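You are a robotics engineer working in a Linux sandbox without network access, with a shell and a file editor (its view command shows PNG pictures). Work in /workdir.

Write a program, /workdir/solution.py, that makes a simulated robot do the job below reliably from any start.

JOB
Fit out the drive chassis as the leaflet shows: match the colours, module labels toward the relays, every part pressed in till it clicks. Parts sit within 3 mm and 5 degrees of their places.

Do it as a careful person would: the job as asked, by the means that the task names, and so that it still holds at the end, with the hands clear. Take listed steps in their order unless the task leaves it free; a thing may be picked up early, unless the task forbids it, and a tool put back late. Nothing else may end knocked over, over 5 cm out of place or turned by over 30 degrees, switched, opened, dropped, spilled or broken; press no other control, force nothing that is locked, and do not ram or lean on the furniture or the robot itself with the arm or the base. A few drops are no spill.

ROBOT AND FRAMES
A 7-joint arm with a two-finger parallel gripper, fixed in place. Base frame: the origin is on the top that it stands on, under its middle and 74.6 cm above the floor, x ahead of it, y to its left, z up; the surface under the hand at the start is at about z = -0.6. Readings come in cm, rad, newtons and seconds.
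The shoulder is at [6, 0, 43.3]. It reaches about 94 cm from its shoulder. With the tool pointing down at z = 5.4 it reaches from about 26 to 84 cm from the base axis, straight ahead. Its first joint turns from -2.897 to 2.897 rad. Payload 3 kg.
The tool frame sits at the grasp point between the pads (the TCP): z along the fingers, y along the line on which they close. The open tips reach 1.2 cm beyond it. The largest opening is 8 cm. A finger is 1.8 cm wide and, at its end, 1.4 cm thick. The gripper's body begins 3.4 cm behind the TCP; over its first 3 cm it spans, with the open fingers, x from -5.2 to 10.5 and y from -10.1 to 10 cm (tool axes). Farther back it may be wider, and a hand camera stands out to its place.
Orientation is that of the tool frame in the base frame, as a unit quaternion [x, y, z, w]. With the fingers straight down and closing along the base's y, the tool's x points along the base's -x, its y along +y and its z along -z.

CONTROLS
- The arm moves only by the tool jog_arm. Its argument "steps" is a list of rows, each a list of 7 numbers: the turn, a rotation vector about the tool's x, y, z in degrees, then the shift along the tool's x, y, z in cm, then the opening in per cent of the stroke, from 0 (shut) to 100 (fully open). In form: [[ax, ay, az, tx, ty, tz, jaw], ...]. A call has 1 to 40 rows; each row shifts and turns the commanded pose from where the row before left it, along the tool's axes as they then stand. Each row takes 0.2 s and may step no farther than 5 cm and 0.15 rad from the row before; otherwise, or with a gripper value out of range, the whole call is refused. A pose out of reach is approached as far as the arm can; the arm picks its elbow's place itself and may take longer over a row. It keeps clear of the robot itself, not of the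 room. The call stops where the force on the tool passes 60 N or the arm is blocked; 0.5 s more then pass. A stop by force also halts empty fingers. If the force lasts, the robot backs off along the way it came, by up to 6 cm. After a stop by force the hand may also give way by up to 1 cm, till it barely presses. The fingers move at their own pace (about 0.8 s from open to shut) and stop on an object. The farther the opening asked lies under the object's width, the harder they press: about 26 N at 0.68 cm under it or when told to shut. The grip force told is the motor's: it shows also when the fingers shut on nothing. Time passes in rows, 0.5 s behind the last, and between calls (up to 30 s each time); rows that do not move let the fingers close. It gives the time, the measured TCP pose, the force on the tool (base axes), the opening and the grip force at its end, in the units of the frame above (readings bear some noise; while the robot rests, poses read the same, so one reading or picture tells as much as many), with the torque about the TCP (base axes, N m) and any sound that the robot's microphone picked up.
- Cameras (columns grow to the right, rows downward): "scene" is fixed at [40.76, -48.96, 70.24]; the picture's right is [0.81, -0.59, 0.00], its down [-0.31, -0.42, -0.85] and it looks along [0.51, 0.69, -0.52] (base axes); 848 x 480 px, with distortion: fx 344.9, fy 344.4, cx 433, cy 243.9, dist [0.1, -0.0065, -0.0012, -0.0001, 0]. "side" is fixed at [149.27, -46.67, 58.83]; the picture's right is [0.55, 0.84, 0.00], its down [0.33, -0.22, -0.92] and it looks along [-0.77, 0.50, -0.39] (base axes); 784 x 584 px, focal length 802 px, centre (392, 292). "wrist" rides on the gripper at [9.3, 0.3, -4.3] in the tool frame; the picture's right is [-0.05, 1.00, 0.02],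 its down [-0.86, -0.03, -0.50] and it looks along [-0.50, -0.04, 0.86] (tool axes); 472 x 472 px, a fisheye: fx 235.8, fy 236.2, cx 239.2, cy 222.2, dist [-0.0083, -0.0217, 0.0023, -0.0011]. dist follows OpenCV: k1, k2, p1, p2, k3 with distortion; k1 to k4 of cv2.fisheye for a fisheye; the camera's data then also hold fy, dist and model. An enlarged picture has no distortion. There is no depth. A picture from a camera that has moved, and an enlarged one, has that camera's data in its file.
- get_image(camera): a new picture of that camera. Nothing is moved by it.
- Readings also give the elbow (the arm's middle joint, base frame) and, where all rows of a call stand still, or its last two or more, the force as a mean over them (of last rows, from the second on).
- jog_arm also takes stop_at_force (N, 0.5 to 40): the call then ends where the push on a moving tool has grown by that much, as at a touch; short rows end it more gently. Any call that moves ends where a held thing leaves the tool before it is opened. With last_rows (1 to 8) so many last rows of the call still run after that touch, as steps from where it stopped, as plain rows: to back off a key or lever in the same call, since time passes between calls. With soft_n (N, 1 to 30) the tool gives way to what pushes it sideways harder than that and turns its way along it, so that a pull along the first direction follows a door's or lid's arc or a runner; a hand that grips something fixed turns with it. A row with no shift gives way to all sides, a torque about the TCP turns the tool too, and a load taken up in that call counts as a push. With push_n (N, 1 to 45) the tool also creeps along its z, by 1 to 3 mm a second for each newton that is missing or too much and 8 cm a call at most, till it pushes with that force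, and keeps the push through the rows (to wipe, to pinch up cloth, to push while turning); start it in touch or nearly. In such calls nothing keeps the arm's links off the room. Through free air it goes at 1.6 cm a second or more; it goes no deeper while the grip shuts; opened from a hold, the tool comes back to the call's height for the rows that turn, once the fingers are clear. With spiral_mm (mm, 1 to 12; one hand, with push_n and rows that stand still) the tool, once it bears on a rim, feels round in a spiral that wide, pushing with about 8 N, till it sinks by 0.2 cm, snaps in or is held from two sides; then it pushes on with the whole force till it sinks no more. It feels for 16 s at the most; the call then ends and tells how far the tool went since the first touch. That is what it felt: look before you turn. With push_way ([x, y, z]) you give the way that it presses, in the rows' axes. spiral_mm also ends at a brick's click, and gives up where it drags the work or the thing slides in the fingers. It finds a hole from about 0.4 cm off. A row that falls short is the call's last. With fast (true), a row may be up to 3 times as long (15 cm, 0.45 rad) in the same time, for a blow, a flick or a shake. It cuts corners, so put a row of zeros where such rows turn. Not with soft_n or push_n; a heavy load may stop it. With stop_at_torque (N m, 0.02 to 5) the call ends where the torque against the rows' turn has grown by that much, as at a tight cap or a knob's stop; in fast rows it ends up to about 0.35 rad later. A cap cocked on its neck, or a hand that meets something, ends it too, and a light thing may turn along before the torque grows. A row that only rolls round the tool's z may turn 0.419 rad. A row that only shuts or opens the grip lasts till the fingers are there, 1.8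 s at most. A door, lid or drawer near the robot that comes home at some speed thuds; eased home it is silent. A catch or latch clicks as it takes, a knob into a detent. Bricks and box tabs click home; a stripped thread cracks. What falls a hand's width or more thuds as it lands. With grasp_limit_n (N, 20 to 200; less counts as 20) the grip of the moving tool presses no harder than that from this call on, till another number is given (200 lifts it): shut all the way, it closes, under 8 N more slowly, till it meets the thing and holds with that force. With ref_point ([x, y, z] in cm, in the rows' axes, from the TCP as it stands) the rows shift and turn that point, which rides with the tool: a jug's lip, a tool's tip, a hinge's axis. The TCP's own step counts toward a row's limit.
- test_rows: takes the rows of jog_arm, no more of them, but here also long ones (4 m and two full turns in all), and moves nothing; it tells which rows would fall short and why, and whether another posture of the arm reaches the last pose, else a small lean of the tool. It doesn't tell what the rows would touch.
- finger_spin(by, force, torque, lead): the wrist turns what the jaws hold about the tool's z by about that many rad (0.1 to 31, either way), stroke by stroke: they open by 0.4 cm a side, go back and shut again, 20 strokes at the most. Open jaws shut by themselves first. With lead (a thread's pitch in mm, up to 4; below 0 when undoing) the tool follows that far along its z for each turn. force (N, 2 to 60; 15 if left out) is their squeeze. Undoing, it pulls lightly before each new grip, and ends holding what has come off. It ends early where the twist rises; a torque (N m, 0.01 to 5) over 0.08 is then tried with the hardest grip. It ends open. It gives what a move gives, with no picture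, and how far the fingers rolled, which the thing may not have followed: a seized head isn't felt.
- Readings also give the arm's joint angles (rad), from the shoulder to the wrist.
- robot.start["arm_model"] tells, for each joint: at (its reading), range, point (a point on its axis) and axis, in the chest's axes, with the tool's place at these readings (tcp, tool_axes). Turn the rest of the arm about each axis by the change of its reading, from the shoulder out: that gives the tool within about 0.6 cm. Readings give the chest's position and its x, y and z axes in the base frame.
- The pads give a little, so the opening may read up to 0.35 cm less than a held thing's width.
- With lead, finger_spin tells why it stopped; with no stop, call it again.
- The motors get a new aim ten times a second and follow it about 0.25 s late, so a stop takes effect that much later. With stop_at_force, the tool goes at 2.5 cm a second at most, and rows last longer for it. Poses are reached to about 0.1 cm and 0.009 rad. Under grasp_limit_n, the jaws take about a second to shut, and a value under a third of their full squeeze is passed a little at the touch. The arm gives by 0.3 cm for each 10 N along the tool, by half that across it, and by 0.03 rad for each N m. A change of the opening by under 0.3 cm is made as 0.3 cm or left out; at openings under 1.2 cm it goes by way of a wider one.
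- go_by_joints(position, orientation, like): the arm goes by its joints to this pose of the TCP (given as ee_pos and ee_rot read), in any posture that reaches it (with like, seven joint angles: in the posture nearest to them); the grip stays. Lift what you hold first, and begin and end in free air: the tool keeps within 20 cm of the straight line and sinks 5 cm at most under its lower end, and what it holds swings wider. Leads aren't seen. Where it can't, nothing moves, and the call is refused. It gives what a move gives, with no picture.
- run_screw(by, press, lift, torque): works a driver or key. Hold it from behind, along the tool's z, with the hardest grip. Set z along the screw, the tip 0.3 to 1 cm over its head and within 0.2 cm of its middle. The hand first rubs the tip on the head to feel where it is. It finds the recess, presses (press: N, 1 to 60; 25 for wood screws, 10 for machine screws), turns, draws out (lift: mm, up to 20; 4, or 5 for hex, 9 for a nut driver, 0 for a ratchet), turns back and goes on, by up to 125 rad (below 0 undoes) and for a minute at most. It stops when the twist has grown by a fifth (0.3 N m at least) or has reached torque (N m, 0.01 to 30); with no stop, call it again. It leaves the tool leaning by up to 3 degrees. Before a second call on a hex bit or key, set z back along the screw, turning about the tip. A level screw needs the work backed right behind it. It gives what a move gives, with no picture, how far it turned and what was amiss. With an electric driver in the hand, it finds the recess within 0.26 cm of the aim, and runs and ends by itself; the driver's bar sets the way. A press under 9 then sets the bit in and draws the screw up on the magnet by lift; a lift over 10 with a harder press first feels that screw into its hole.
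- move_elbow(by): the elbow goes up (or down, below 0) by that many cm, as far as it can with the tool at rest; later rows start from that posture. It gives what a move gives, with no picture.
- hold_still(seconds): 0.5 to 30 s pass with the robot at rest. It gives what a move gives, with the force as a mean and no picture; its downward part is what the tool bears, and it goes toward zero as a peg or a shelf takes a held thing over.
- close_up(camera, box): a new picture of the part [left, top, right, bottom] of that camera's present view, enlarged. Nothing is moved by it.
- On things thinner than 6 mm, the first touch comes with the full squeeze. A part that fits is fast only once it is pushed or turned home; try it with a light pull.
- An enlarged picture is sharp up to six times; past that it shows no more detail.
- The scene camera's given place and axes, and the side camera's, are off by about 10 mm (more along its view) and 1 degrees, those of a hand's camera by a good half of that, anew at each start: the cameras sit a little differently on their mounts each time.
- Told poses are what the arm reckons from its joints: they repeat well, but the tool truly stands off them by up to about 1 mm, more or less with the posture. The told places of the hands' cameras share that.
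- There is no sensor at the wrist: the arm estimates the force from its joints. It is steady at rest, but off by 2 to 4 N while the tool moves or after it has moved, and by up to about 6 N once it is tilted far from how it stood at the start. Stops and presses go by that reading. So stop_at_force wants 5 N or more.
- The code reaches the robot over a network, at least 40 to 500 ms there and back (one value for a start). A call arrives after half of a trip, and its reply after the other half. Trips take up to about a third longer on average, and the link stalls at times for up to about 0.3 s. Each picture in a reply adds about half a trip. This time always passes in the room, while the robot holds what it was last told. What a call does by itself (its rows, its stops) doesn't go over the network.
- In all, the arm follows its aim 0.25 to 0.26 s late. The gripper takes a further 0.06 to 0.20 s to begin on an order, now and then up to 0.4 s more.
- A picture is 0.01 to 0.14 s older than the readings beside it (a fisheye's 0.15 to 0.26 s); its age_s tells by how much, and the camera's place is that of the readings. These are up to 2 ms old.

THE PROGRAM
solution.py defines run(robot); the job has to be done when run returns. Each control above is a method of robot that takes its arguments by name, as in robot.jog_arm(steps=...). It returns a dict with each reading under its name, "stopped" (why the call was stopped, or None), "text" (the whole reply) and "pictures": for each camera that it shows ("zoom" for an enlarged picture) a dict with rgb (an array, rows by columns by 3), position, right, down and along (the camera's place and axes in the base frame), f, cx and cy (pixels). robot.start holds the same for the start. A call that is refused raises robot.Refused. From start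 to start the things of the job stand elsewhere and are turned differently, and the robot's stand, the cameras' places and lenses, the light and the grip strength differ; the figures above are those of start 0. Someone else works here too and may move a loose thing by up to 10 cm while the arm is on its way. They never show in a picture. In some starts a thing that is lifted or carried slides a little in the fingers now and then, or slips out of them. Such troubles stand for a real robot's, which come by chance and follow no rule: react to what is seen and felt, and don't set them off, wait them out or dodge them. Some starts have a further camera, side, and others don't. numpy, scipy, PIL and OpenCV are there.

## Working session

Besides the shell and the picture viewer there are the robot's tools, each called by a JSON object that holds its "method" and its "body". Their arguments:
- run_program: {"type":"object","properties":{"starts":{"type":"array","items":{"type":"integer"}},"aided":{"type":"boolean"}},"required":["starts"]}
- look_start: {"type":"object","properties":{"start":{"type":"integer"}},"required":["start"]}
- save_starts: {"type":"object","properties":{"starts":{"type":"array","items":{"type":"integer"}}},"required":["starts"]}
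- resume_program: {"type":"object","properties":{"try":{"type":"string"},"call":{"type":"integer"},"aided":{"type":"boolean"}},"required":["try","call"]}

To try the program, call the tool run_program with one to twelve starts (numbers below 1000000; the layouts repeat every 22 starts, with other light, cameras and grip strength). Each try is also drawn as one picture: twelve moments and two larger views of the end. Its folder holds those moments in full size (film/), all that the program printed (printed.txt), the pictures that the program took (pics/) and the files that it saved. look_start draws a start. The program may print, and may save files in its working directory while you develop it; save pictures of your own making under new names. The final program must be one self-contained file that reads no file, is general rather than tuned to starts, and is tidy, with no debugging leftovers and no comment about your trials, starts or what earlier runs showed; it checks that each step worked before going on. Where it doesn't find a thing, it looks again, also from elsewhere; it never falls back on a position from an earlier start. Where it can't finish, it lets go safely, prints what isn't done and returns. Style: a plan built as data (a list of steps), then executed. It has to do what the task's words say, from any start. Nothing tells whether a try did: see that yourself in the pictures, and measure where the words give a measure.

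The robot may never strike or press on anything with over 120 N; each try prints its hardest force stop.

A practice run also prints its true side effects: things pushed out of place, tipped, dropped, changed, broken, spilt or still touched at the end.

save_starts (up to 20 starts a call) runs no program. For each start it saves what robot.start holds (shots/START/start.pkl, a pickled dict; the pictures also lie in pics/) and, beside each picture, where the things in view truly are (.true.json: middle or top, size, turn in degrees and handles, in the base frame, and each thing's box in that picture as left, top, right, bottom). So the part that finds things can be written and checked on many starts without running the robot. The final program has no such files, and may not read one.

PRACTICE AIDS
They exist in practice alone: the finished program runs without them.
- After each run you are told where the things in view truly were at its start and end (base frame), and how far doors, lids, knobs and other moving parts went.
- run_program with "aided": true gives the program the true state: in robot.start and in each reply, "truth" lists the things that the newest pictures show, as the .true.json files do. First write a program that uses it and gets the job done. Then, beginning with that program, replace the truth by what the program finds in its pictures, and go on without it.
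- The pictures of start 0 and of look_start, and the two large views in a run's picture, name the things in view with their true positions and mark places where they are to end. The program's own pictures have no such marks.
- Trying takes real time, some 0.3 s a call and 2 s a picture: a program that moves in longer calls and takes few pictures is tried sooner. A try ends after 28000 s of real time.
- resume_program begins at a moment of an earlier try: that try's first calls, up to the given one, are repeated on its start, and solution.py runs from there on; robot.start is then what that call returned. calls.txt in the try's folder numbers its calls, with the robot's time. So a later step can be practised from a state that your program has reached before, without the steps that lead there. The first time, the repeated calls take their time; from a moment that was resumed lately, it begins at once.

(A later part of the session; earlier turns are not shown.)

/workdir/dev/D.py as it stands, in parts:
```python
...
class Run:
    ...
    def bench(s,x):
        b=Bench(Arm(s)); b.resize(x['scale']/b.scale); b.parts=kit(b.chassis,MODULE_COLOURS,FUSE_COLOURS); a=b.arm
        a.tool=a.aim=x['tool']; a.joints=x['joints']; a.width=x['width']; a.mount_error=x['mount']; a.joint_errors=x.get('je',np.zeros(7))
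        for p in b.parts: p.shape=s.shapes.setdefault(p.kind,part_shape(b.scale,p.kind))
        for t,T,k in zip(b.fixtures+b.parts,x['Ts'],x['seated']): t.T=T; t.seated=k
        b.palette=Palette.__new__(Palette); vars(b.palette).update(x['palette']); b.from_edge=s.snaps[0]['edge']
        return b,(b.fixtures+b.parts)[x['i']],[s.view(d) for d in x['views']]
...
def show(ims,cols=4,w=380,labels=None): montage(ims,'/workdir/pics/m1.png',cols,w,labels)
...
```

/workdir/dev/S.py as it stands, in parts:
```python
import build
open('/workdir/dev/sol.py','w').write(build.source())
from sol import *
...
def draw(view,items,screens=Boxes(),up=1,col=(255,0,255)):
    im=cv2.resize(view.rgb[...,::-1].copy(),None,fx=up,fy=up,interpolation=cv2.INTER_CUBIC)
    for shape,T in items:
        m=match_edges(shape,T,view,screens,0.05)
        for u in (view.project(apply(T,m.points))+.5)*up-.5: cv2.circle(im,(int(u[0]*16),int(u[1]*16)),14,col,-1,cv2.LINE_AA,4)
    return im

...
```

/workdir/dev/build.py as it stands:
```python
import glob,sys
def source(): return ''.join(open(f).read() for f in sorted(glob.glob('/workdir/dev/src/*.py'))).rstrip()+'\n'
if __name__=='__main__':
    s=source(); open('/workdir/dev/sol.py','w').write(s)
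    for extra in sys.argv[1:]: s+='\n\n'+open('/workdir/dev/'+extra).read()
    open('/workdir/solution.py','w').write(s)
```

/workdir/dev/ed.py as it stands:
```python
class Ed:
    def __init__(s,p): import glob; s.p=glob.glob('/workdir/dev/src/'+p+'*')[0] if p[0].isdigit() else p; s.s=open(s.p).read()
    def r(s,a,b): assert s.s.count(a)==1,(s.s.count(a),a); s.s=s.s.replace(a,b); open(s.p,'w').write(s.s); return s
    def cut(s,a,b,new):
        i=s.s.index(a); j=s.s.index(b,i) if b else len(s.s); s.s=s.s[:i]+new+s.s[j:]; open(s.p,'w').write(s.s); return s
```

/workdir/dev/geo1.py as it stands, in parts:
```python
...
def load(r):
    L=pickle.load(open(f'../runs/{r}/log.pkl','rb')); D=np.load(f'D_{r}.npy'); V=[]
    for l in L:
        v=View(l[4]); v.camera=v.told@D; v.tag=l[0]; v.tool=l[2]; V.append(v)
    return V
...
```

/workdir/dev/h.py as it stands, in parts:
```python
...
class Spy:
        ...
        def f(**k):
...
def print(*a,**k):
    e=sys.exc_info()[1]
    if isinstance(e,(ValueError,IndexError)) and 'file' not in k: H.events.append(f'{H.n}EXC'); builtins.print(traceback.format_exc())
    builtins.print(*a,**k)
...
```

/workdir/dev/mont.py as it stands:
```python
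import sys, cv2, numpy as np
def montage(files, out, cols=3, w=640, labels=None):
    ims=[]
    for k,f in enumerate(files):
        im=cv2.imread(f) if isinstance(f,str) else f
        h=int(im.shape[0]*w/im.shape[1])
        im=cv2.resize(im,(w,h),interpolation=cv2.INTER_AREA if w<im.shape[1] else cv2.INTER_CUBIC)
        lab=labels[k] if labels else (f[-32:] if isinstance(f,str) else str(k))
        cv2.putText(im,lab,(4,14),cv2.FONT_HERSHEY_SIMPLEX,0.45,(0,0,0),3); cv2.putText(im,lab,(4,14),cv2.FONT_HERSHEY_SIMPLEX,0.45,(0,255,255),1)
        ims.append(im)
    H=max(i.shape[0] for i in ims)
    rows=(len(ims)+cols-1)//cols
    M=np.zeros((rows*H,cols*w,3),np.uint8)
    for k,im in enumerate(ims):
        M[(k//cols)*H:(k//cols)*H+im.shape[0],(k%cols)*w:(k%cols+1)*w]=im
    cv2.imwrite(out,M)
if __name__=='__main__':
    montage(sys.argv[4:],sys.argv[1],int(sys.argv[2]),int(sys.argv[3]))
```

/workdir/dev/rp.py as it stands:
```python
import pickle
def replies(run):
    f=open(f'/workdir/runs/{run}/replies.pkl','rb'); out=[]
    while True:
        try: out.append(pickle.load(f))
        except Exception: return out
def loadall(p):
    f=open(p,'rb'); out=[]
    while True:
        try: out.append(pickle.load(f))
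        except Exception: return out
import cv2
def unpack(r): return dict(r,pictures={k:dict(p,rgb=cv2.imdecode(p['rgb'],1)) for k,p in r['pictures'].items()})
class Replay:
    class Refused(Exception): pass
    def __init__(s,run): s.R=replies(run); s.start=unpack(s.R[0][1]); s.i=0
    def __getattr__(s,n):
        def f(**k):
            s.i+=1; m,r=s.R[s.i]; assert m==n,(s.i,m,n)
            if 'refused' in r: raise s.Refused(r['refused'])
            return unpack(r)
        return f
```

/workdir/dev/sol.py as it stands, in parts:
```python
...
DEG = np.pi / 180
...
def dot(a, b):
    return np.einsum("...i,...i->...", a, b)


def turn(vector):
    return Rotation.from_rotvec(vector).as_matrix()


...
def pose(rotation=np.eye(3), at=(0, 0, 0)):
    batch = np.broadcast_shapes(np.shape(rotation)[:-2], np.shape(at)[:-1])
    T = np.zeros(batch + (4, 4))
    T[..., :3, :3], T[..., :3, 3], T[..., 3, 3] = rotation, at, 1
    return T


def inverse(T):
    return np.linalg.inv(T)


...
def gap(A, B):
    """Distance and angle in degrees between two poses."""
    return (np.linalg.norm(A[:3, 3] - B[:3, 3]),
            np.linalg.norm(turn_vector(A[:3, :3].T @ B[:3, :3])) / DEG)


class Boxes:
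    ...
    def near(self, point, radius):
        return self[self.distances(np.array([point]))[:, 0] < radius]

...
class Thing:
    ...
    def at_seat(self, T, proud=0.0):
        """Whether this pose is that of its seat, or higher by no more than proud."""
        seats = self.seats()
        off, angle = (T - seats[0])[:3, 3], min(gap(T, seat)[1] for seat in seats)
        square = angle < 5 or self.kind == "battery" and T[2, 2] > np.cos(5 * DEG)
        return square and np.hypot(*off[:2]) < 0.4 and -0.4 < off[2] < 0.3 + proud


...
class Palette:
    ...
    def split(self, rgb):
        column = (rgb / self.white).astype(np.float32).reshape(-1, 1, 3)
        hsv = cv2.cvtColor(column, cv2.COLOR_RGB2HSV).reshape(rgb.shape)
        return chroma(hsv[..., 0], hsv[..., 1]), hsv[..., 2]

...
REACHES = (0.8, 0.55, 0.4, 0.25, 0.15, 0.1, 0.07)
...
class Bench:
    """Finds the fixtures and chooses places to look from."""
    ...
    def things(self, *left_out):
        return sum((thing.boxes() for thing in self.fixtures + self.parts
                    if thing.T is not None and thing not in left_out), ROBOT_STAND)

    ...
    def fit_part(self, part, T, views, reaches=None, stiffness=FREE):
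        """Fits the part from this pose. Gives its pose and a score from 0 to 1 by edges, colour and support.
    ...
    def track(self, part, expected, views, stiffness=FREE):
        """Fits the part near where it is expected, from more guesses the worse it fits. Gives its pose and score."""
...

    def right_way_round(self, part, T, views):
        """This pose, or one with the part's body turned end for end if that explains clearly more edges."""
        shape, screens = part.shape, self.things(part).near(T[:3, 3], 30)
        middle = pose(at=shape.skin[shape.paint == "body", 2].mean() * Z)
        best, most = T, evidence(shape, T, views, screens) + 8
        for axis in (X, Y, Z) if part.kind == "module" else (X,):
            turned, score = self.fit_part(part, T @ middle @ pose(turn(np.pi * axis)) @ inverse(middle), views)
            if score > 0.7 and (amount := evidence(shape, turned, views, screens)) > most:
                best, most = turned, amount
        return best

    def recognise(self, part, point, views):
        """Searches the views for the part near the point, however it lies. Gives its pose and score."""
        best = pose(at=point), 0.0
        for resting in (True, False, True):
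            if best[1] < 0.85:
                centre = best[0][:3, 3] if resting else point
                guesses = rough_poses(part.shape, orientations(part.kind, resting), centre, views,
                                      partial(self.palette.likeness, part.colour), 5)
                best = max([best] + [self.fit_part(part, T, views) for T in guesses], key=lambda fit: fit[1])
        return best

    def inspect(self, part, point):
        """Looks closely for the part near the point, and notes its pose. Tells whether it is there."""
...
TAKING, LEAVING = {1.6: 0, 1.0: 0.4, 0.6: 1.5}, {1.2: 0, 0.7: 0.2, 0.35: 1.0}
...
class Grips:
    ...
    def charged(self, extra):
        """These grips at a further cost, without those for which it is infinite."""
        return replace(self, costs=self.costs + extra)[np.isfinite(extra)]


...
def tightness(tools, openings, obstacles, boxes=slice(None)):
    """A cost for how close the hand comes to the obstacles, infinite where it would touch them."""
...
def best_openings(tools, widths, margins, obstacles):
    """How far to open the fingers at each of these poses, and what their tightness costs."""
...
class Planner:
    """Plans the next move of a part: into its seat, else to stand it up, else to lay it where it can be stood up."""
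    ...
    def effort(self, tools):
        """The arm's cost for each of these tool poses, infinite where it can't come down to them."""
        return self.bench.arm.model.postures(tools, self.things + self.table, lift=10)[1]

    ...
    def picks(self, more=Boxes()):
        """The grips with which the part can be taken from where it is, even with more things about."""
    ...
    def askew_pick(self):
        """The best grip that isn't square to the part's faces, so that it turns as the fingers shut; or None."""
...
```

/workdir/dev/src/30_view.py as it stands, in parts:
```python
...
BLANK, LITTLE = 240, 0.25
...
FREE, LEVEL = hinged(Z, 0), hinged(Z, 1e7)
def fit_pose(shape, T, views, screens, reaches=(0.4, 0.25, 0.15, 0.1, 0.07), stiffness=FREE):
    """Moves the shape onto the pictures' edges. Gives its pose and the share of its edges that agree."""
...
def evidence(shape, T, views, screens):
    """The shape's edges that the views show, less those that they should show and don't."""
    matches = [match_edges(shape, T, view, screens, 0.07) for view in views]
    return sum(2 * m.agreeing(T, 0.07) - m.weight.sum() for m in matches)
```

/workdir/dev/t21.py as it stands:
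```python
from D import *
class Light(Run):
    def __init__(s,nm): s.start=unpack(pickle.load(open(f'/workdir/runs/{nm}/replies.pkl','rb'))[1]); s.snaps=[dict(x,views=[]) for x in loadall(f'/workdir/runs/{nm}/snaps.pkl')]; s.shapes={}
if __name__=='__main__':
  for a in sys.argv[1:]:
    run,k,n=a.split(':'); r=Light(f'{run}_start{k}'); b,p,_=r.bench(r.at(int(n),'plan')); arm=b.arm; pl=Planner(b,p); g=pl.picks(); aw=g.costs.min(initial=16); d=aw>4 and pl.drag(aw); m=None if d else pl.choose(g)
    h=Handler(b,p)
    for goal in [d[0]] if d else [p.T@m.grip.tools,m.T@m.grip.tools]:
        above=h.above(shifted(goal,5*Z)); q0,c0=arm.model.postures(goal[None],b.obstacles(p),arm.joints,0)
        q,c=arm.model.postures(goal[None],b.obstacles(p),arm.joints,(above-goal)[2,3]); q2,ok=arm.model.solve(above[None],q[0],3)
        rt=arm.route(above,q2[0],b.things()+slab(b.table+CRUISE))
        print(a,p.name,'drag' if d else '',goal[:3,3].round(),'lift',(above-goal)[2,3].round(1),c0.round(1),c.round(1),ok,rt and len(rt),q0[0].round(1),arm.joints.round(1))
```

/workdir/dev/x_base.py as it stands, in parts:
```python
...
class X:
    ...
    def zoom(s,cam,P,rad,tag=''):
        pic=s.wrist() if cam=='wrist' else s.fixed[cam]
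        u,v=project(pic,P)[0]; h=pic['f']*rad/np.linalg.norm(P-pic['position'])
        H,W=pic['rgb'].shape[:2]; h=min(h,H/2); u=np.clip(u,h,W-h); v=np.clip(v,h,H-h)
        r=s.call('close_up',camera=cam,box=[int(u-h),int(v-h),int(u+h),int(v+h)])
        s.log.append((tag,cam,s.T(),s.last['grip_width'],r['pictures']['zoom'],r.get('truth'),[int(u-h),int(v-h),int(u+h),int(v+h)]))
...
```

```bash
cd /workdir/dev; export OMP_NUM_THREADS=1 OPENBLAS_NUM_THREADS=1; cat > t50.py <<'E'
from D import *
r=Run('033_start268')
keep=[x for x in r.snaps if x['views']]
ims=[];lab=[]
for x in keep:
    if x['label']=='sight' and x['i']==17 and 2560<x['n']<2720:
        b,p,vs=r.bench(x); T,s=b.track(p,x['T'],vs,LEVEL); T2=b.right_way_round(p,T,vs); sc=b.things(p)
        print(x['n'],len(vs),round(s,2),np.round(gap(T,x['T']),2),np.round(gap(T2,x['T']),2),evidence(p.shape,T,vs,sc).round(),evidence(p.shape,T2,vs,sc).round(),T2[2,:3])
        if len(ims)<8: ims+=[draw(vs[-1],[(p.shape,T)],sc),draw(vs[-1],[(p.shape,T2)],sc)]; lab+=[str(x['n'])]*2
show(ims,4,340,lab)
E
python3 t50.py
```

```text
2569 1 0.84 [0.11 0.19] [  0.12 178.63] 62.0 73.0 [-0.071  0.012  0.997]
2591 1 0.84 [0.23 1.51] [0.23 1.51] 64.0 64.0 [-0.02   0.021 -1.   ]
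2593 2 0.83 [0.06 0.89] [  0.09 179.11] 105.0 126.0 [ 0.047 -0.005  0.999]
2616 1 0.82 [0.06 1.12] [0.06 1.12] 56.0 56.0 [-0.033  0.034 -0.999]
2618 2 0.85 [0.03 4.46] [  0.04 177.96] 111.0 128.0 [-0.105 -0.003  0.994]
2641 1 0.77 [0.05 0.07] [  0.1  176.99] 48.0 76.0 [ 0.042 -0.003  0.999]
2666 1 0.79 [0.07 0.46] [0.07 0.46] 56.0 56.0 [ 0.021 -0.035 -0.999]
2668 2 0.8 [0.04 0.82] [0.04 0.82] 98.0 98.0 [ 0.021 -0.035 -0.999]
2699 1 0.85 [0.09 1.2 ] [0.09 1.2 ] 65.0 65.0 [-0.003  0.005 -1.   ]
2701 2 0.84 [0.09 0.09] [  0.13 179.69] 97.0 135.0 [ 0.111 -0.01   0.994]
```

View /workdir/pics/m1.png

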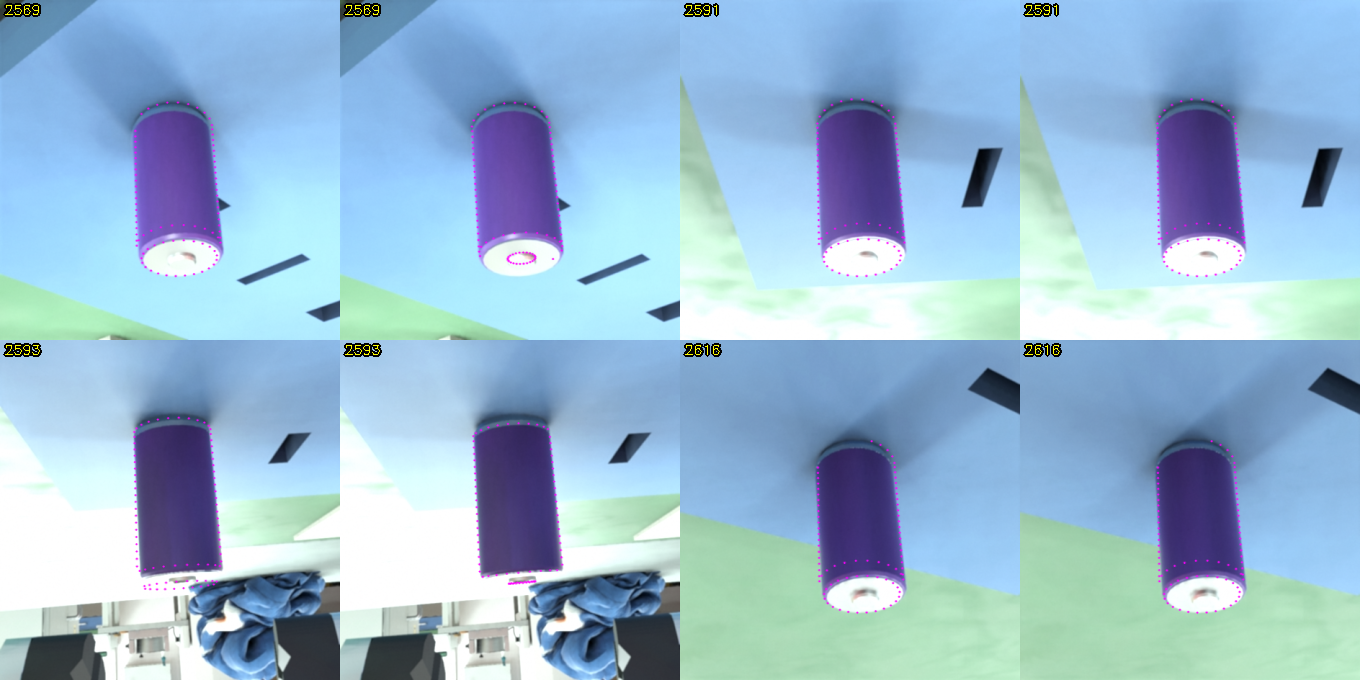

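```bash
cd /workdir/dev; export OMP_NUM_THREADS=1 OPENBLAS_NUM_THREADS=1; python3 - <<'E'
from ed import Ed
e=Ed('30')
e.r('''    """Searches across each visible edge of the shape, up to reach cm, for an edge in the picture."""
''','''    """Searches across each visible edge of the shape, up to reach cm, for an edge in the picture.

    Where the picture is burnt out to white, an edge that doesn't show counts for little.
    """
''')
e.r('''    return EdgeMatch(view, index, points[index], planes, weight[index], strength)''','''    blank = profile[:, width - 1:width + 4].min((1, 2)) > BLANK
    weight = weight[index] * np.where(blank, np.maximum(strength, LITTLE), 1)
    return EdgeMatch(view, index, points[index], planes, weight, strength)''')
e.r('''@dataclass
class EdgeMatch''','''BLANK, LITTLE = 240, 0.25
@dataclass
class EdgeMatch''')
E
cat > t51.py <<'E'
from D import *
r=Run(sys.argv[1]); part=int(sys.argv[2])
log={int(l[1:l.index(']')]):l for l in open(f'/workdir/runs/{sys.argv[1]}/log.txt') if 'INSPECT' in l}
for x in r.snaps:
    if not x['views']: continue
    if part==0 and not (x['i'] in (4,8) and x['label']!='inspect' or x['i']==17 and x['label']=='inspect' and x['n']<2760): continue
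    if part==1 and not (x['i']==8 and x['label']=='inspect' and x['n'] in log and x['n']<1100): continue
    b,p,vs=r.bench(x); out=[]
    for sol.BLANK,sol.LITTLE in ((300,1),(240,.25)):
        if x['label']=='inspect':
            b.look_round=lambda *a:iter(vs); p.T=x['Ts'][x['i']]
            l=log.get(x['n']); pt=np.array(l[l.index('[',1)+1:].split(']')[0].split(),float) if l else x['T'][:3,3]
            best=[0]; f=Bench.fit_part
            def fp(*a,**k): o=f(b,*a,**k); best[0]=max(best[0],o[1]); return o
            b.fit_part=fp; ok=b.inspect(p,pt); out.append(f'{best[0]:.2f} {ok and p.T[2,:3].round(2)}')
        elif x['label']=='refit': out.append('%.2f'%max(fit_pose(p.shape,x['T'],vs,b.things(p,b.parts[4]),REACHES[k:],LEVEL)[1] for k in (4,2,0)))
        else:
            T,s=b.fit_part(p,x['T'],vs,REACHES[3:],LEVEL); out.append('%.2f ev%.0f'%(s,evidence(p.shape,T,vs,b.things(p))))
    print(x['n'],x['label'],p.name,*out,sep=' | ',flush=True)
E
timeout 560 python3 t51.py 033_start268 0 > /tmp/a0 2>&1 & timeout 560 python3 t51.py 033_start268 1 > /tmp/a1 2>&1; wait; cat /tmp/a0 /tmp/a1
```

```text
Traceback (most recent call last):
  File "/workdir/dev/t51.py", line 1, in <module>
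    from D import *
  File "/workdir/dev/D.py", line 1, in <module>
    from S import *
  File "/workdir/dev/S.py", line 6, in <module>
    np.set_printoptions(precision=3,suppress=True,linewidth=200)
    ^^
NameError: name 'np' is not defined
191 | inspect | white plug | 0.93 [ 1.   -0.02 -0.01] | 0.93 [ 1.   -0.02 -0.01]
750 | inspect | white plug | 0.68 False | 0.85 [0.02 0.06 1.  ]
798 | inspect | white plug | 0.13 False | 0.13 False
810 | inspect | white plug | 0.57 False | 0.58 False
816 | inspect | white plug | 0.18 False | 0.18 False
822 | inspect | white plug | 0.12 False | 0.12 False
828 | inspect | white plug | 0.29 False | 0.29 False
862 | inspect | white plug | 0.24 False | 0.24 False
868 | inspect | white plug | 0.10 False | 0.10 False
874 | inspect | white plug | 0.23 False | 0.28 False
880 | inspect | white plug | 0.15 False | 0.15 False
890 | inspect | white plug | 0.37 False | 0.38 False
900 | inspect | white plug | 0.46 False | 0.48 False
906 | inspect | white plug | 0.25 False | 0.25 False
912 | inspect | white plug | 0.13 False | 0.13 False
962 | inspect | white plug | 0.26 False | 0.26 False
969 | inspect | white plug | 0.16 False | 0.16 False
981 | inspect | white plug | 0.49 False | 0.48 False
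987 | inspect | white plug | 0.22 False | 0.22 False
993 | inspect | white plug | 0.16 False | 0.16 False
1024 | inspect | white plug | 0.18 False | 0.18 False
1030 | inspect | white plug | 0.07 False | 0.07 False
1039 | inspect | white plug | 0.69 False | 0.69 False
1045 | inspect | white plug | 0.23 False | 0.23 False
1056 | inspect | white plug | 0.30 False | 0.30 False
1062 | inspect | white plug | 0.00 False | 0.00 False
1069 | inspect | white plug | 0.21 False | 0.21 False
1076 | inspect | white plug | 0.26 False | 0.26 False
```

```bash
cd /workdir/dev; export OMP_NUM_THREADS=1 OPENBLAS_NUM_THREADS=1; sed -i "s|open('/workdir/dev/sol.py','w').write(build.source())|import os; open(f'/tmp/sol{os.getpid()}','w').write(build.source()); os.system(f'cmp -s /tmp/sol{os.getpid()} /workdir/dev/sol.py \|\| cp /tmp/sol{os.getpid()} /workdir/dev/sol.py; rm /tmp/sol{os.getpid()}')|" S.py; timeout 560 python3 t51.py 033_start268 0; cat t45.py; for r in ../runs/*/; do s=$(basename $r); n=${s##*start}; [ $((n%22)) = 19 ] && [ -f $r/log.txt ] && echo $s; done
```

```text
140 | inspect | battery | 0.90 [ 0.01 -0.04 -1.  ] | 0.90 [ 0. -0.  1.]
282 | sight | white module | 0.96 ev269 | 0.96 ev269
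284 | sight | white module | 0.93 ev359 | 0.93 ev360
306 | sight | white module | 0.96 ev264 | 0.96 ev264
308 | sight | white module | 0.92 ev353 | 0.92 ev353
321 | measure | white module | 0.53 ev11 | 0.76 ev44
323 | measure | white module | 0.62 ev31 | 0.80 ev55
329 | measure | white module | 0.55 ev14 | 0.76 ev45
403 | sight | white module | 0.67 ev55 | 0.86 ev90
405 | sight | white module | 0.72 ev136 | 0.90 ev196
414 | measure | white module | 0.83 ev81 | 0.83 ev81
417 | measure | white module | 0.85 ev84 | 0.86 ev84
431 | check_seated | white module | 0.53 ev10 | 0.78 ev55
641 | sight | white plug | 0.80 ev97 | 0.80 ev97
643 | sight | white plug | 0.81 ev204 | 0.81 ev204
651 | measure | white plug | 0.91 ev140 | 0.91 ev140
653 | measure | white plug | 0.90 ev140 | 0.90 ev140
667 | sight | white plug | 0.96 ev120 | 0.96 ev120
669 | sight | white plug | 0.95 ev163 | 0.96 ev165
681 | measure | white plug | 0.95 ev58 | 0.95 ev58
683 | measure | white plug | 0.93 ev56 | 0.93 ev56
696 | sight | white plug | 0.81 ev58 | 0.84 ev61
698 | sight | white plug | 0.88 ev135 | 0.88 ev135
706 | measure | white plug | 0.84 ev61 | 0.85 ev63
707 | refit | white module | 0.58 | 0.83
709 | measure | white plug | 0.78 ev66 | 0.78 ev67
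710 | refit | white module | 0.61 | 0.82
732 | check_seated | white plug | 0.46 ev-1 | 0.59 ev14
1586 | other | white module | 0.70 ev141 | 0.86 ev209
2587 | inspect | battery | 0.89 [-0.02  0.02 -1.  ] | 0.89 [-0.02  0.02 -1.  ]
2612 | inspect | battery | 0.90 [-0.03  0.03 -1.  ] | 0.90 [-0.03  0.03 -1.  ]
2636 | inspect | battery | 0.91 [ 0.01 -0.05 -1.  ] | 0.91 [ 0.01 -0.05 -1.  ]
2659 | inspect | battery | 0.84 [ 0.01 -0.01 -1.  ] | 0.86 [-0.07 -0.01  1.  ]
2662 | inspect | battery | 0.87 [ 0.02 -0.04 -1.  ] | 0.91 [-0.02 -0.    1.  ]
2691 | inspect | battery | 0.89 [-0.04 -0.   -1.  ] | 0.89 [-0.04 -0.   -1.  ]
2694 | inspect | battery | 0.90 [-0. -0. -1.] | 0.91 [ 0.01 -0.01  1.  ]
2720 | inspect | battery | 0.86 [-0.03  0.03 -1.  ] | 0.86 [-0.03  0.03 -1.  ]
2744 | inspect | battery | 0.88 [-0.03  0.03 -1.  ] | 0.88 [-0.04  0.03 -1.  ]
2852 | other | white module | 0.71 ev208 | 0.83 ev289
3781 | other | white module | 0.72 ev234 | 0.83 ev314
from t21 import *
import json,time
r=Light('027_start239'); x=[s for s in r.snaps if s['label']=='plan' and s['i']==4][0]; b,p,_=r.bench(x); print(x['n'],p.T[:3,3])
j=json.load(open('/workdir/runs/030_start261/pics/309_zoom.json')); n=cv2.imread('/workdir/runs/030_start261/pics/309_zoom.png').shape[1]/215
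def G(u,v,z):
    d=np.array(j['along'])+(u*n-j['cx'])/j['f']*np.array(j['right'])+(v*n-j['cy'])/j['f']*np.array(j['down']); o=np.array(j['position']); return o+d*(z-o[2])/d[2]
z=b.table+2.5; c=np.array([G(*q,z) for q in ((51,125),(130,60),(178,127),(98,184))]); mid=c.mean(0); print(c,mid)
tray=b.trays[0]; print('in tray',apply(inverse(tray.T),c)[:,:2],tray.shape.high)
zax=unit(c[2]+c[3]-c[0]-c[1]); yax=unit(c[1]+c[2]-c[0]-c[3])*np.sign(PLUG_ON_MODULE[1]); xax=unit(np.cross(yax,zax)); yax=np.cross(zax,xax)
p.T=pose(np.column_stack([xax,yax,zax]),(*mid[:2],b.table+p.shape.high[0])); p.T=shifted(p.T,-(p.shape.solids.poses[0,2,3])*zax)
out=unit(c[1]-c[0]); g=room_for(p.shape.solids,p.T,tray.boxes()).min(); p.T=shifted(p.T,(0.1-g)*out); print('gap was',g)
if __name__=='__main__':
  loose=sorted([q for q in b.parts if q is not p],key=lambda q:gap(q.T,p.T)[0])
  for k in (0,1,2,13):
    t=time.time(); pl=Planner(b,p,without=loose[:k]); d1=pl.drag(NO_GRIP); d2=pl.drag(np.inf)
    print(k,loose[k-1].name,round(gap(loose[k-1].T,p.T)[0]),len(pl.picks().costs),d1 and d1[1],d2 and d2[1],pl.askew_pick() is not None,np.isfinite(pl.touches()[1]).sum(),round(time.time()-t))
  show([plan_map(b,p,np.array([70,38]),24,420)],1,420)
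016_start151
017_start151
018_start151
019_start151
020_start173
021_start173
023_start195
024_start217
026_start239
027_start217
027_start239
031_start261
```

```bash
cd /workdir/dev; export OMP_NUM_THREADS=1 OPENBLAS_NUM_THREADS=1; grep -l -E "truth clock battery .* 1[67][0-9]$|truth clock battery .* 180$" ../runs/*/log.txt; grep -E "INSPECT battery.*-(1\.|0\.99) *\]$" ../runs/0[12]*/log.txt | cut -c1-120 | head; cat > t52.py <<'E'
from D import *
r=Run('033_start268'); ims=[]
log={int(l[1:l.index(']')]):l for l in open(f'/workdir/runs/033_start268/log.txt') if 'INSPECT' in l}
for x in r.snaps:
    if x['views'] and x['i']==17 and x['label']=='inspect' and x['n'] in log and x['n']<3700:
        b,p,vs=r.bench(x); sc=b.things(p); out=[]
        mid=pose(at=p.shape.skin[p.shape.paint == "body", 2].mean() * Z)
        T0=pose(at=(38.65,51.2,2.6))
        for T in (T0,T0@mid@pose(turn(np.pi*X))@inverse(mid)):
            T,s=b.fit_part(p,T,vs); out.append('%.2f ev%.0f z%.2f'%(s,evidence(p.shape,T,vs,sc),T[2,3]))
            if x['n'] in (2587,2612): ims+=[draw(v,[(p.shape,T)],sc) for v in vs]
        print(x['n'],len(vs),out)
show(ims,4,300)
E
python3 t52.py; sed -n '/^def part_shape/,/^def chassis/p' src/20_shapes.py
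```

```text
../runs/024_start201/log.txt:[1192] INSPECT battery [ 8.4  59.66  2.58] 0.9 [ 8.34 59.67  2.53] up[ 0.01 -0.04 -1.  ]
../runs/024_start217/log.txt:[1930] INSPECT battery [39.   44.48  1.21] 0.9 [38.94 44.46  1.2 ] up[-0.01 -0.01 -1.  ]
../runs/025_start194/log.txt:[1273] INSPECT battery [25.5  56.53  3.25] 0.89 [25.55 56.61  3.12] up[-0.03  0.03 -1.  ]
../runs/025_start207/log.txt:[137] INSPECT battery [ 5.   59.    2.33] 0.89 [ 4.81 59.15  2.82] up[-0.04  0.03 -1.  ]
../runs/026_start216/log.txt:[139] INSPECT battery [11.5 58.   2.5] 0.89 [11.64 58.59  3.07] up[ 0.01  0.02 -1.  ]
../runs/026_start222/log.txt:[1200] INSPECT battery [17.71 51.26  3.12] 0.9 [17.63 51.23  3.04] up[ 0.03  0.04 -1.  ]
../runs/026_start228/log.txt:[139] INSPECT battery [57.5  42.5   2.69] 0.89 [57.42 42.66  3.19] up[-0.02  0.01 -1.  ]
../runs/027_start204/log.txt:[137] INSPECT battery [21.   54.    2.94] 0.88 [21.05 54.14  3.43] up[ 0.   -0.02 -1.  ]
../runs/029_start216/log.txt:[139] INSPECT battery [11.5  58.    2.49] 0.88 [11.59 58.6   3.05] up[ 0.01  0.01 -1.  ]
140 2 ['0.82 ev79 z2.54', '0.89 ev90 z2.51']
2587 2 ['0.82 ev80 z2.54', '0.84 ev77 z2.65']
2612 2 ['0.77 ev68 z2.58', '0.84 ev84 z2.57']
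2636 2 ['0.81 ev81 z2.53', '0.87 ev84 z2.56']
2662 3 ['0.86 ev154 z2.58', '0.91 ev154 z2.57']
2694 3 ['0.87 ev150 z2.58', '0.89 ev156 z2.49']
2720 2 ['0.80 ev76 z2.55', '0.85 ev80 z2.58']
2744 2 ['0.77 ev70 z2.52', '0.84 ev80 z2.56']
2770 2 ['0.81 ev83 z2.55', '0.84 ev78 z2.56']
2795 2 ['0.79 ev79 z2.54', '0.85 ev82 z2.57']
2821 2 ['0.80 ev91 z2.56', '0.86 ev88 z2.54']
2843 2 ['0.82 ev92 z2.56', '0.85 ev80 z2.55']
3651 3 ['0.85 ev152 z2.56', '0.88 ev138 z2.48']
3677 2 ['0.81 ev80 z2.56', '0.85 ev82 z2.56']
def part_shape(scale, kind):
    """Parts stand with z up, their thin side along x and a module's label toward -y."""
    shape = Shape(scale, 0.3 if kind == "module" else 0.15)

    def foot(width, y, low, high, paint):
        shape.box(width, y, (low + 0.18, high), paint, joined=[Z])
        shape.box(width - 0.2, (y[0] + 0.1, y[1] - 0.1), (low, low + 0.18), paint, joined=[Z])

    if kind == "module":
        shape.box(2.6, 6.4, (-2.2, 2.2), "body", 0.13, joined=[Z])
        shape.box(2.6, (-3.2, -0.6), (2.2, 3.1), "body", 0.13, joined=[-Z, Y])
        shape.box(2.6, (-0.6, 3.2), (2.2, 3.1), "body", joined=[-Z, -Y])
        foot(1.0, span(MODULE_FOOT_Y, 3.6), -3.1, -2.2, "metal")
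        shape.patch(1.26, span(1.3, 2.66), level(3.1), paint="mixed")
        shape.patch(2.1, (-2.7, -1.3), level(3.1), paint="mixed")
        shape.patch(2.1, level(-3.2), (0.75, 2.13), -Y, "mixed")
        for side, vent in itertools.product((-1, 1), range(-3, 4)):
            shape.patch(level(side * 1.31), span(0.6 * vent - 0.09, 0.22), (-1.0, 1.2), side * X, "mixed")
    elif kind == "plug":
        shape.box(1.6, 3.2, (-0.55, 1.35), "body", 0.12)
        foot(1.0, (-1.2, 1.2), -1.35, -0.55, "black")
    elif kind == "relay":
        shape.box(2.1, 2.7, (-0.7, 2.08), "body", 0.13, joined=[-Z])
        shape.box(2.2, 2.8, (-1.3, -0.7), "black", 0.1)
        foot(1.4, (-1.0, 1.0), -2.1, -1.3, "metal")
        shape.patch(0.82, 0.82, level(2.11), paint="mixed")
    elif kind == "fuse":
        shape.box(0.9, 2.9, (-0.6, 1.2), "body", 0.1, joined=[Z])
        shape.box(1.2, 3.0, (1.2, 1.6), "body", 0.1)
        foot(0.4, (-1.2, 1.2), -1.6, -0.6, "metal")
    else:
        for x, y, low in ((1.25, 1.25, -0.5), (1.25, 1.25, -1.68), (1.68, 0.6, -1.68), (0.6, 1.68, -1.68)):
            shape.solid(x, y, (low, 1.7))
        shape.ring(0, 0, 1.54, 0.84, Z, 2.94, "body")
        shape.ring(0, 0, -1.4, 0.84, 0 * Z)
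        shape.ring(0, 0, -1.68, 0.75, -Z)
        shape.ring(0, 0, 1.7, 0.28)
        for end in (Z, -Z):
            shape.coat(scale * (1.6 * end + 0.45 * np.array([X, -X, Y, -Y])), end, "metal")
    return shape.done()


@cache
def hand_boxes(opening):
    """Three boxes for each finger, two for the body, then what stands out of it; in the tool frame."""
    hand, inner = Shape(1.0, 1.0), opening / 2
    for side in (-1, 1):
        hand.solid(1.8, (side * inner, side * (inner + 1.4)), (-0.7, 1.2))
        hand.solids += Boxes(pose(turn(X * side * 30 * DEG), (0, side * (inner + 1.55), -1.35)), (0.9, 0.35, 1.18))
        hand.solid(2.1, (side * (inner + 1.1), side * (inner + 2.6)), (-3.4, -2.1))
    hand.solid(4.2, 20.2, (-5.5, -3.4))
    hand.solid(5.8, 20.2, (-12.5, -5.5))
    hand.solid((-5.25, -2.9), 3.1, (-8.0, -4.4))
    hand.solid(8.8, 8.8, (-27, -10.5))
    hand.solid((0, 9), (-9, 0), (-16, -11))
    camera = Boxes([pose(turn(Y * -34 * DEG), (9.25, 0, -6.4)), pose(turn(Y * -25 * DEG), (5.7, 0, -8.1))],
                   [(1.2, 1.25, 1.2), (3.3, 0.6, 0.6)])
    return hand.solids + camera
```

View /workdir/pics/m1.png

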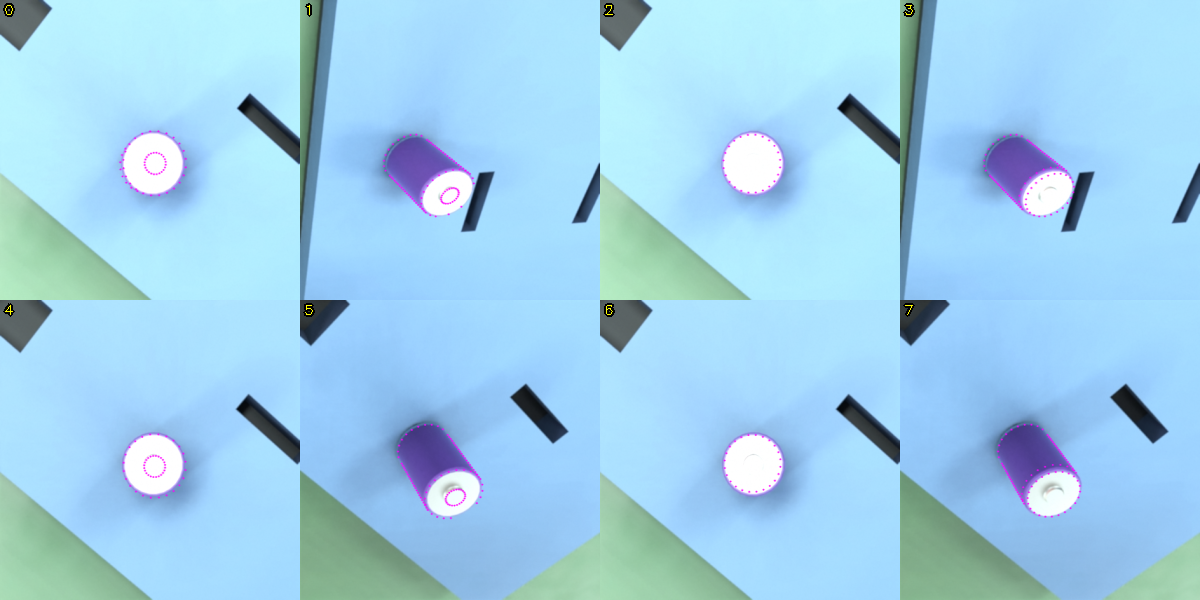

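```bash
cd /workdir/dev; export OMP_NUM_THREADS=1 OPENBLAS_NUM_THREADS=1; python3 - <<'E'
from ed import Ed
e=Ed('30')
e.r('BLANK, LITTLE = 240, 0.25\n','').r('> BLANK','> 240').r('strength, LITTLE','strength, 0.25')
e=Ed('70')
e.cut('    def right_way_round','    def recognise','''    def right_way_round(self, part, T, views):
        """This pose, or one with the part's body turned end for end if that explains clearly more edges.

        A cell's ends look much alike from above; in doubt, one that stands is the right way up.
        """
        def support(at):
            return evidence(shape, at, views, screens) + 14 * at[2, 2] * (part.kind == "battery")

        shape, screens = part.shape, self.things(part).near(T[:3, 3], 30)
        middle = pose(at=shape.skin[shape.paint == "body", 2].mean() * Z)
        best, most = T, support(T) + 8
        for axis in (X, Y, Z) if part.kind == "module" else (X,):
            turned, score = self.fit_part(part, T @ middle @ pose(turn(np.pi * axis)) @ inverse(middle), views)
            if score > 0.7 and (amount := support(turned)) > most:
                best, most = turned, amount
        return best

''')
e=Ed('50')
e.r('''or higher by no more than proud."""''','''or higher by no more than proud, which lets it lean more."""''')
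e.r('''        square = angle < 5 or self.kind == "battery" and T[2, 2] > np.cos(5 * DEG)
''','''        lean = 5 + 10 * proud
        square = angle < lean or self.kind == "battery" and T[2, 2] > np.cos(lean * DEG)
''')
E
python3 t45.py; sed -n 1,95p src/40_arm.py; for r in 023_start195 024_start217 026_start239 027_start217 027_start239 031_start261; do echo $r; grep -E "(DRAG|INSPECT|PLAN) white module" ../runs/$r/log.txt | head -7 | cut -c1-150; done
```

```text
221 [80.39  43.023  3.227]
[[78.098 43.41   2.225]
 [83.905 40.986  2.225]
 [81.88  36.335  2.225]
 [76.182 39.008  2.225]] [80.016 39.935  2.225]
in tray [[ 1.141 12.6  ]
 [ 0.375 18.846]
 [ 5.419 19.386]
 [ 5.914 13.112]] [ 9.694 12.603  1.939]
gap was 0.07104984068255603
0 blue fuse 62 0 None None False 0 5
1 orange module 10 0 None None True 6 6
2 teal module 22 0 None None True 6 5
13 blue fuse 62 0 None None True 6 4
# ---------------------------------------------------------------- the arm

STRAIGHTEST_ELBOW, FARTHEST_LEFT = 0.6, 1.95
GRIP_FORCE = 25


class Setback(Exception):
    """A step didn't go as planned; the scene has to be looked at again."""


class Refusal(Setback):
    """The robot turned a move down."""


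class Kinematics:
    """Forward and inverse kinematics, for many postures at a time."""

    def __init__(self, start):
        model = start["arm_model"]
        chest = pose(np.array(start["chest axes"]).T, start["chest position"])
        self.zero = np.array(model["at"])
        self.low, self.high = np.array(model["range"]).T
        self.points = apply(chest, model["point"])
        self.axes = unit(np.array(model["axis"]) @ chest[:3, :3].T)
        self.tool = chest @ pose(np.array(model["tool_axes"]).T, model["tcp"])
        self.shoulder = self.points[1]

    def forward(self, q):
        """Tool poses, and a point on each joint's axis and its direction."""
        T, points, axes = pose(at=np.zeros((len(q), 3))), [], []
        for point, axis, angle in zip(self.points, self.axes, (q - self.zero).T):
            points.append(T[:, :3, :3] @ point + T[:, :3, 3])
            axes.append(T[:, :3, :3] @ axis)
            K, angle = np.cross(np.eye(3), axis), angle[:, None, None]
            R = np.eye(3) + np.sin(angle) * K + (1 - np.cos(angle)) * (K @ K)
            T = T @ pose(R, point - R @ point)
        return T @ self.tool, np.stack(points, 1), np.stack(axes, 1)

    def jacobian(self, q):
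        T, points, axes = self.forward(q)
        return T, np.concatenate([np.cross(axes, T[:, None, :3, 3] - points) / 30, axes], 2).transpose(0, 2, 1)

    def crowding(self, q):
        """How far each joint is into the last 0.6 rad of its range, with a sign."""
        return np.maximum(q - self.high + 0.6, 0) + np.minimum(q - self.low - 0.6, 0)

    def solve(self, targets, q, easing=14):
        """Postures for the targets, from the seeds q, and which of them reach."""
        q = np.array(np.broadcast_to(q, (len(targets), 7)))
        low, high = self.low + 0.1, self.high - 0.1
        low[3], high[0] = STRAIGHTEST_ELBOW, FARTHEST_LEFT
        for step in range(easing + 10):
            T, J = self.jacobian(q)
            if step > easing:
                J *= ((low < q) & (q < high))[:, None]
            error = np.c_[(targets[:, :3, 3] - T[:, :3, 3]) / 30,
                          turn_vector(targets[:, :3, :3] @ T[:, :3, :3].transpose(0, 2, 1))]
            ease = -(q * (0, 0, 0.35, 0, 0.08, 0, 0) + self.crowding(q))[..., None] * (step < easing)
            Jt = J.transpose(0, 2, 1)
            damping = np.eye(6) * (3e-3 if step < easing else 5e-4)
            change = (Jt @ np.linalg.solve(J @ Jt + damping, error[..., None] - J @ ease) + ease)[..., 0]
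            q = np.clip(q + change / np.maximum(1, np.abs(change).max(1, keepdims=True) / 0.6), low, high)
        return q, np.linalg.norm(error, axis=1) < 3e-3

    def strain(self, q):
        """A cost for postures that are twisted, near a joint's end or nearly singular."""
        weakest = np.linalg.svd(self.jacobian(q)[1], compute_uv=False)[:, -1]
        return (0.6 * np.abs(q[:, 2]) + 0.3 * np.abs(q[:, 4]) + 5 * (self.crowding(q) ** 2).sum(1)
                + 8 * np.maximum(0.22 - weakest, 0))

    def seeds(self, targets):
        """Six postures to start from for each target."""
        way = targets[:, :3, 3] - 15 * targets[:, :3, 2] - self.shoulder
        wrists = [(0, 0.4), (0, -2.2), (1.3, -0.8), (1.3, -2.8), (-1.3, 1.2), (-1.3, -1.2)]
        q = np.array([[(0, 0.5, 0, 2.0, roll, 0.8, spin) for roll, spin in wrists]] * len(targets))
        q[:, :, 0] = np.arctan2(way[:, 1], way[:, 0])[:, None]
        return q

    def link_room(self, q, obstacles):
        """How far the elbow, forearm and wrist stay from the obstacles."""
        _, points, axes = self.forward(q)
        elbow, wrist, along, across = points[:, 3], points[:, 5], axes[:, 4], axes[:, 5]
        balls = [(elbow, 9.0), (wrist, 5.5), (wrist + 7.5 * across, 6.0), (wrist + 8 * across - 8 * along, 4.5),
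                 (wrist + 5 * across - 16 * along, 5.0), (wrist - 23 * along, 6.5), (wrist - 32 * along, 7.0)]
        return np.min([obstacles.distances(at).min(0) - radius for at, radius in balls], axis=0)

    def postures(self, targets, obstacles, near=None, lift=0.0):
        """The easiest posture for each target from which the tool can rise by lift, and its cost: infinite if none."""
        seeds = self.seeds(targets)
        count = seeds.shape[1]
        targets = np.repeat(targets, count, 0)
        q, reached = self.solve(targets, seeds.reshape(-1, 7))
        if lift and reached.any():
            reached[reached.copy()] = self.solve(shifted(targets[reached], lift * Z), q[reached], 3)[1]
        cost = self.strain(q) + (0 if near is None else 0.05 * np.abs(q - near).sum(1))
023_start195
[144] INSPECT white module [81.   43.5   1.16] 0.84 [80.27 43.08  3.26] up[-0.   -0.27  0.96]
[225] DRAG white module 16.0 None
[225] PLAN white module NONE 380
[225] DRAG white module 16.0 None
[225] DRAG white module inf ('[78.8  43.05  8.22] up[-0.64  0.   -0.77]', array([-4.5 , -7.79,  0.  ]))
[265] INSPECT white module [77.77 38.85  1.76] 0.93 [79.68 40.46  1.96] up[-0.94 -0.33  0.  ]
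[265] DRAG white module 16.0 None
024_start217
[153] INSPECT white module [81.  43.5  1.1] 0.86 [80.34 42.94  3.2 ] up[ 0.   -0.27  0.96]
[225] DRAG white module 16.0 None
[225] PLAN white module NONE 454
[225] DRAG white module 16.0 None
[225] DRAG white module inf ('[79.02 41.64  8.12] up[-0.64  0.   -0.77]', array([-4.5 , -7.79,  0.  ]))
[262] INSPECT white module [78.57 40.13  2.13] 0.92 [80.23 41.07  1.95] up[-0.95 -0.31  0.05]
[262] DRAG white module 16.0 None
026_start239
[140] INSPECT white module [79.5  42.5   3.55] 0.92 [80.34 43.02  3.29] up[ 0.   -0.27  0.96]
[222] DRAG white module 16.0 None
[222] PLAN white module NONE 383
[222] DRAG white module 16.0 None
[222] DRAG white module inf ('[79.27 42.07  8.46] up[-0.63 -0.21 -0.75]', array([-4.5 , -7.79,  0.  ]))
[256] INSPECT white module [78.75 40.11  2.35] 0.95 [78.74 40.24  2.11] up[-0.92 -0.38  0.02]
[256] DRAG white module 16.0 None
027_start217
[151] INSPECT white module [81.  43.5  1.1] 0.87 [80.34 42.97  3.21] up[-0.   -0.27  0.96]
[231] DRAG white module 16.0 None
[231] PLAN white module NONE 303
[231] DRAG white module 16.0 None
[231] DRAG white module inf ('[79.27 42.02  8.37] up[-0.63 -0.21 -0.75]', array([-4.5 , -7.79,  0.  ]))
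[268] INSPECT white module [78.68 40.03  2.1 ] 0.91 [80.18 40.69  1.93] up[-0.94 -0.33  0.  ]
[268] DRAG white module 16.0 None
027_start239
[134] INSPECT white module [79.5  42.5   3.56] 0.95 [80.39 43.02  3.23] up[-0.   -0.27  0.96]
[221] DRAG white module 16.0 None
[221] PLAN white module NONE 297
[221] DRAG white module 16.0 ('[79.07 42.06  8.38] up[-0.63 -0.21 -0.75]', array([-3.59, -9.87,  0.  ]))
[247] DRAG white module 16.0 ('[79.07 42.06  8.38] up[-0.63 -0.21 -0.75]', array([-3.59, -9.87,  0.  ]))
[282] INSPECT white module [79.16 39.76  2.  ] 0.97 [79.46 40.96  2.06] up[-0.93 -0.37  0.  ]
[282] DRAG white module 16.0 ('[78.56 40.56  5.25] up[-0.33  0.21 -0.92]', array([-9.,  0.,  0.]))
031_start261
[139] INSPECT white module [40.   -3.5   3.53] 0.91 [39.43 -3.77  3.47] up[-0.01 -0.3   0.95]
[221] PLAN white module x-10/+7 o1.6 w2.60>seat:2 tcp[0.   0.77 1.11] to[51.02 13.8   4.49] 294
```

View /workdir/pics/m1.png

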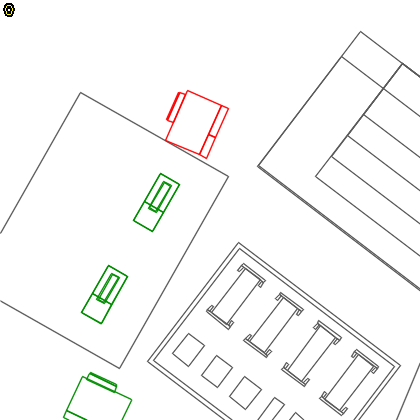

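```bash
cd /workdir/dev; export OMP_NUM_THREADS=1 OPENBLAS_NUM_THREADS=1; cat ../runs/032_start283/printed.txt | uniq -c; cat > t53.py <<'E'
from t21 import *
import json,re
r=Light('027_start239'); x=[s for s in r.snaps if s['label']=='plan' and s['i']==4][0]; b,p,_=r.bench(x); print(x['n'],p.T,b.table)
loose=sorted([q for q in b.parts if q is not p],key=lambda q:gap(q.T,p.T)[0])
for k in (0,1,2):
    pl=Planner(b,p,without=loose[:k]); T=p.T; g=pl.grips
    g=g[g.tools[:,:3,2]@T[2,:3]<-0.45]; n0=len(g.costs)
    g=g.charged(tightness(T@g.tools,g.openings,pl.table)); n1=len(g.costs)
    o,c=best_openings(T@g.tools,g.widths,TAKING,pl.things); g=g.charged(c); n2=len(g.costs)
    t=T@g.tools; w=t[:,:3,3]-21*t[:,:3,2]-b.arm.model.shoulder; along=dot(w,t[:,:3,2]); d=np.hypot(along,np.sqrt(dot(w,w)-along**2)-8.8); i=d.argsort()[:40]
    e=pl.effort(t[i]); print(k,n0,n1,n2,d[i[:6]].round(1),e[:6].round(1),g.costs[i[:6]].round(1),g.areas[i[:6]].round(1),t[i[:6],2,2].round(2),len(pl.picks().costs),pl.askew_pick() is not None)
ims=[];lab=[]
for f in sorted(glob.glob('../runs/032_start283/pics/*zoom.json'),key=lambda f:int(f.split('/')[-1].split('_')[0])):
    j=json.load(open(f)); n=int(f.split('/')[-1].split('_')[0]); q=np.array(j['position'])
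    if n>200 and q[2]<30 and np.hypot(q[0]-78,q[1]-40)<16: ims.append(cv2.imread(f[:-4]+'png')); lab.append(str(n))
print(lab); show(ims[:24],6,230,lab[:24])
E
python3 t53.py
```

```text
      1 orange module: the held thing left the tool; the commanded pose is now the measured one
      1 orange module: it can't be made out in the fingers
     11 white module: there is no way to take it
      1 orange module: stopped in row 6: the held thing left the tool; the commanded pose is now the measured one
      1 orange module: it slipped out
      1 relay K2: the held thing left the tool; the commanded pose is now the measured one
     11 white module: there is no way to take it
      1 Not done: white module, white plug
221 [[-0.483  0.844  0.232 80.39 ]
 [-0.876 -0.465 -0.13  43.023]
 [-0.002 -0.266  0.964  3.227]
 [ 0.     0.     0.     1.   ]] -0.2754028945012341
0 2106 1774 1302 [73.4 73.6 73.7 73.8 73.8 73.9] [inf inf inf inf inf inf] [2.6 2.2 2.9 3.  1.9 3.6] [2.5 2.7 0.7 0.7 2.8 0.7] [-0.76 -0.76 -0.83 -0.83 -0.76 -0.83] 0 True
1 2106 1774 1314 [73.4 73.6 73.7 73.8 73.8 73.9] [inf inf inf inf inf inf] [2.6 2.2 2.9 3.  1.9 3.6] [2.5 2.7 0.7 0.7 2.8 0.7] [-0.76 -0.76 -0.83 -0.83 -0.76 -0.83] 0 True
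2 2106 1774 1314 [73.4 73.6 73.7 73.8 73.8 73.9] [inf inf inf inf inf inf] [2.6 2.2 2.9 3.  1.9 3.6] [2.5 2.7 0.7 0.7 2.8 0.7] [-0.76 -0.76 -0.83 -0.83 -0.76 -0.83] 0 True
['272', '274', '288', '296', '300', '303', '310', '312', '340', '343', '357', '366', '369', '372', '377', '384', '386', '402', '405', '411', '414', '427', '440', '443', '447', '451', '454', '460', '465', '469', '472', '478', '482', '487', '490', '496', '500', '504', '507', '514', '518', '522', '525', '531', '535', '540', '543', '549', '553', '557', '560', '566', '571', '575', '578', '584', '588', '592', '595', '602', '606', '610', '613', '619', '623', '795', '797', '1573', '1577', '1582', '1585', '1591', '1595', '1599', '1602', '1608', '1612', '1616', '1619', '1625', '1629', '1633', '1636', '1642', '1646', '1650', '1653', '1659', '1664', '1668', '1671', '1677', '1681', '1685', '1688', '1694', '1698', '1702', '1705', '1711', '1715', '1719', '1722', '1728', '1732', '1736', '1739', '1746', '1750']
```

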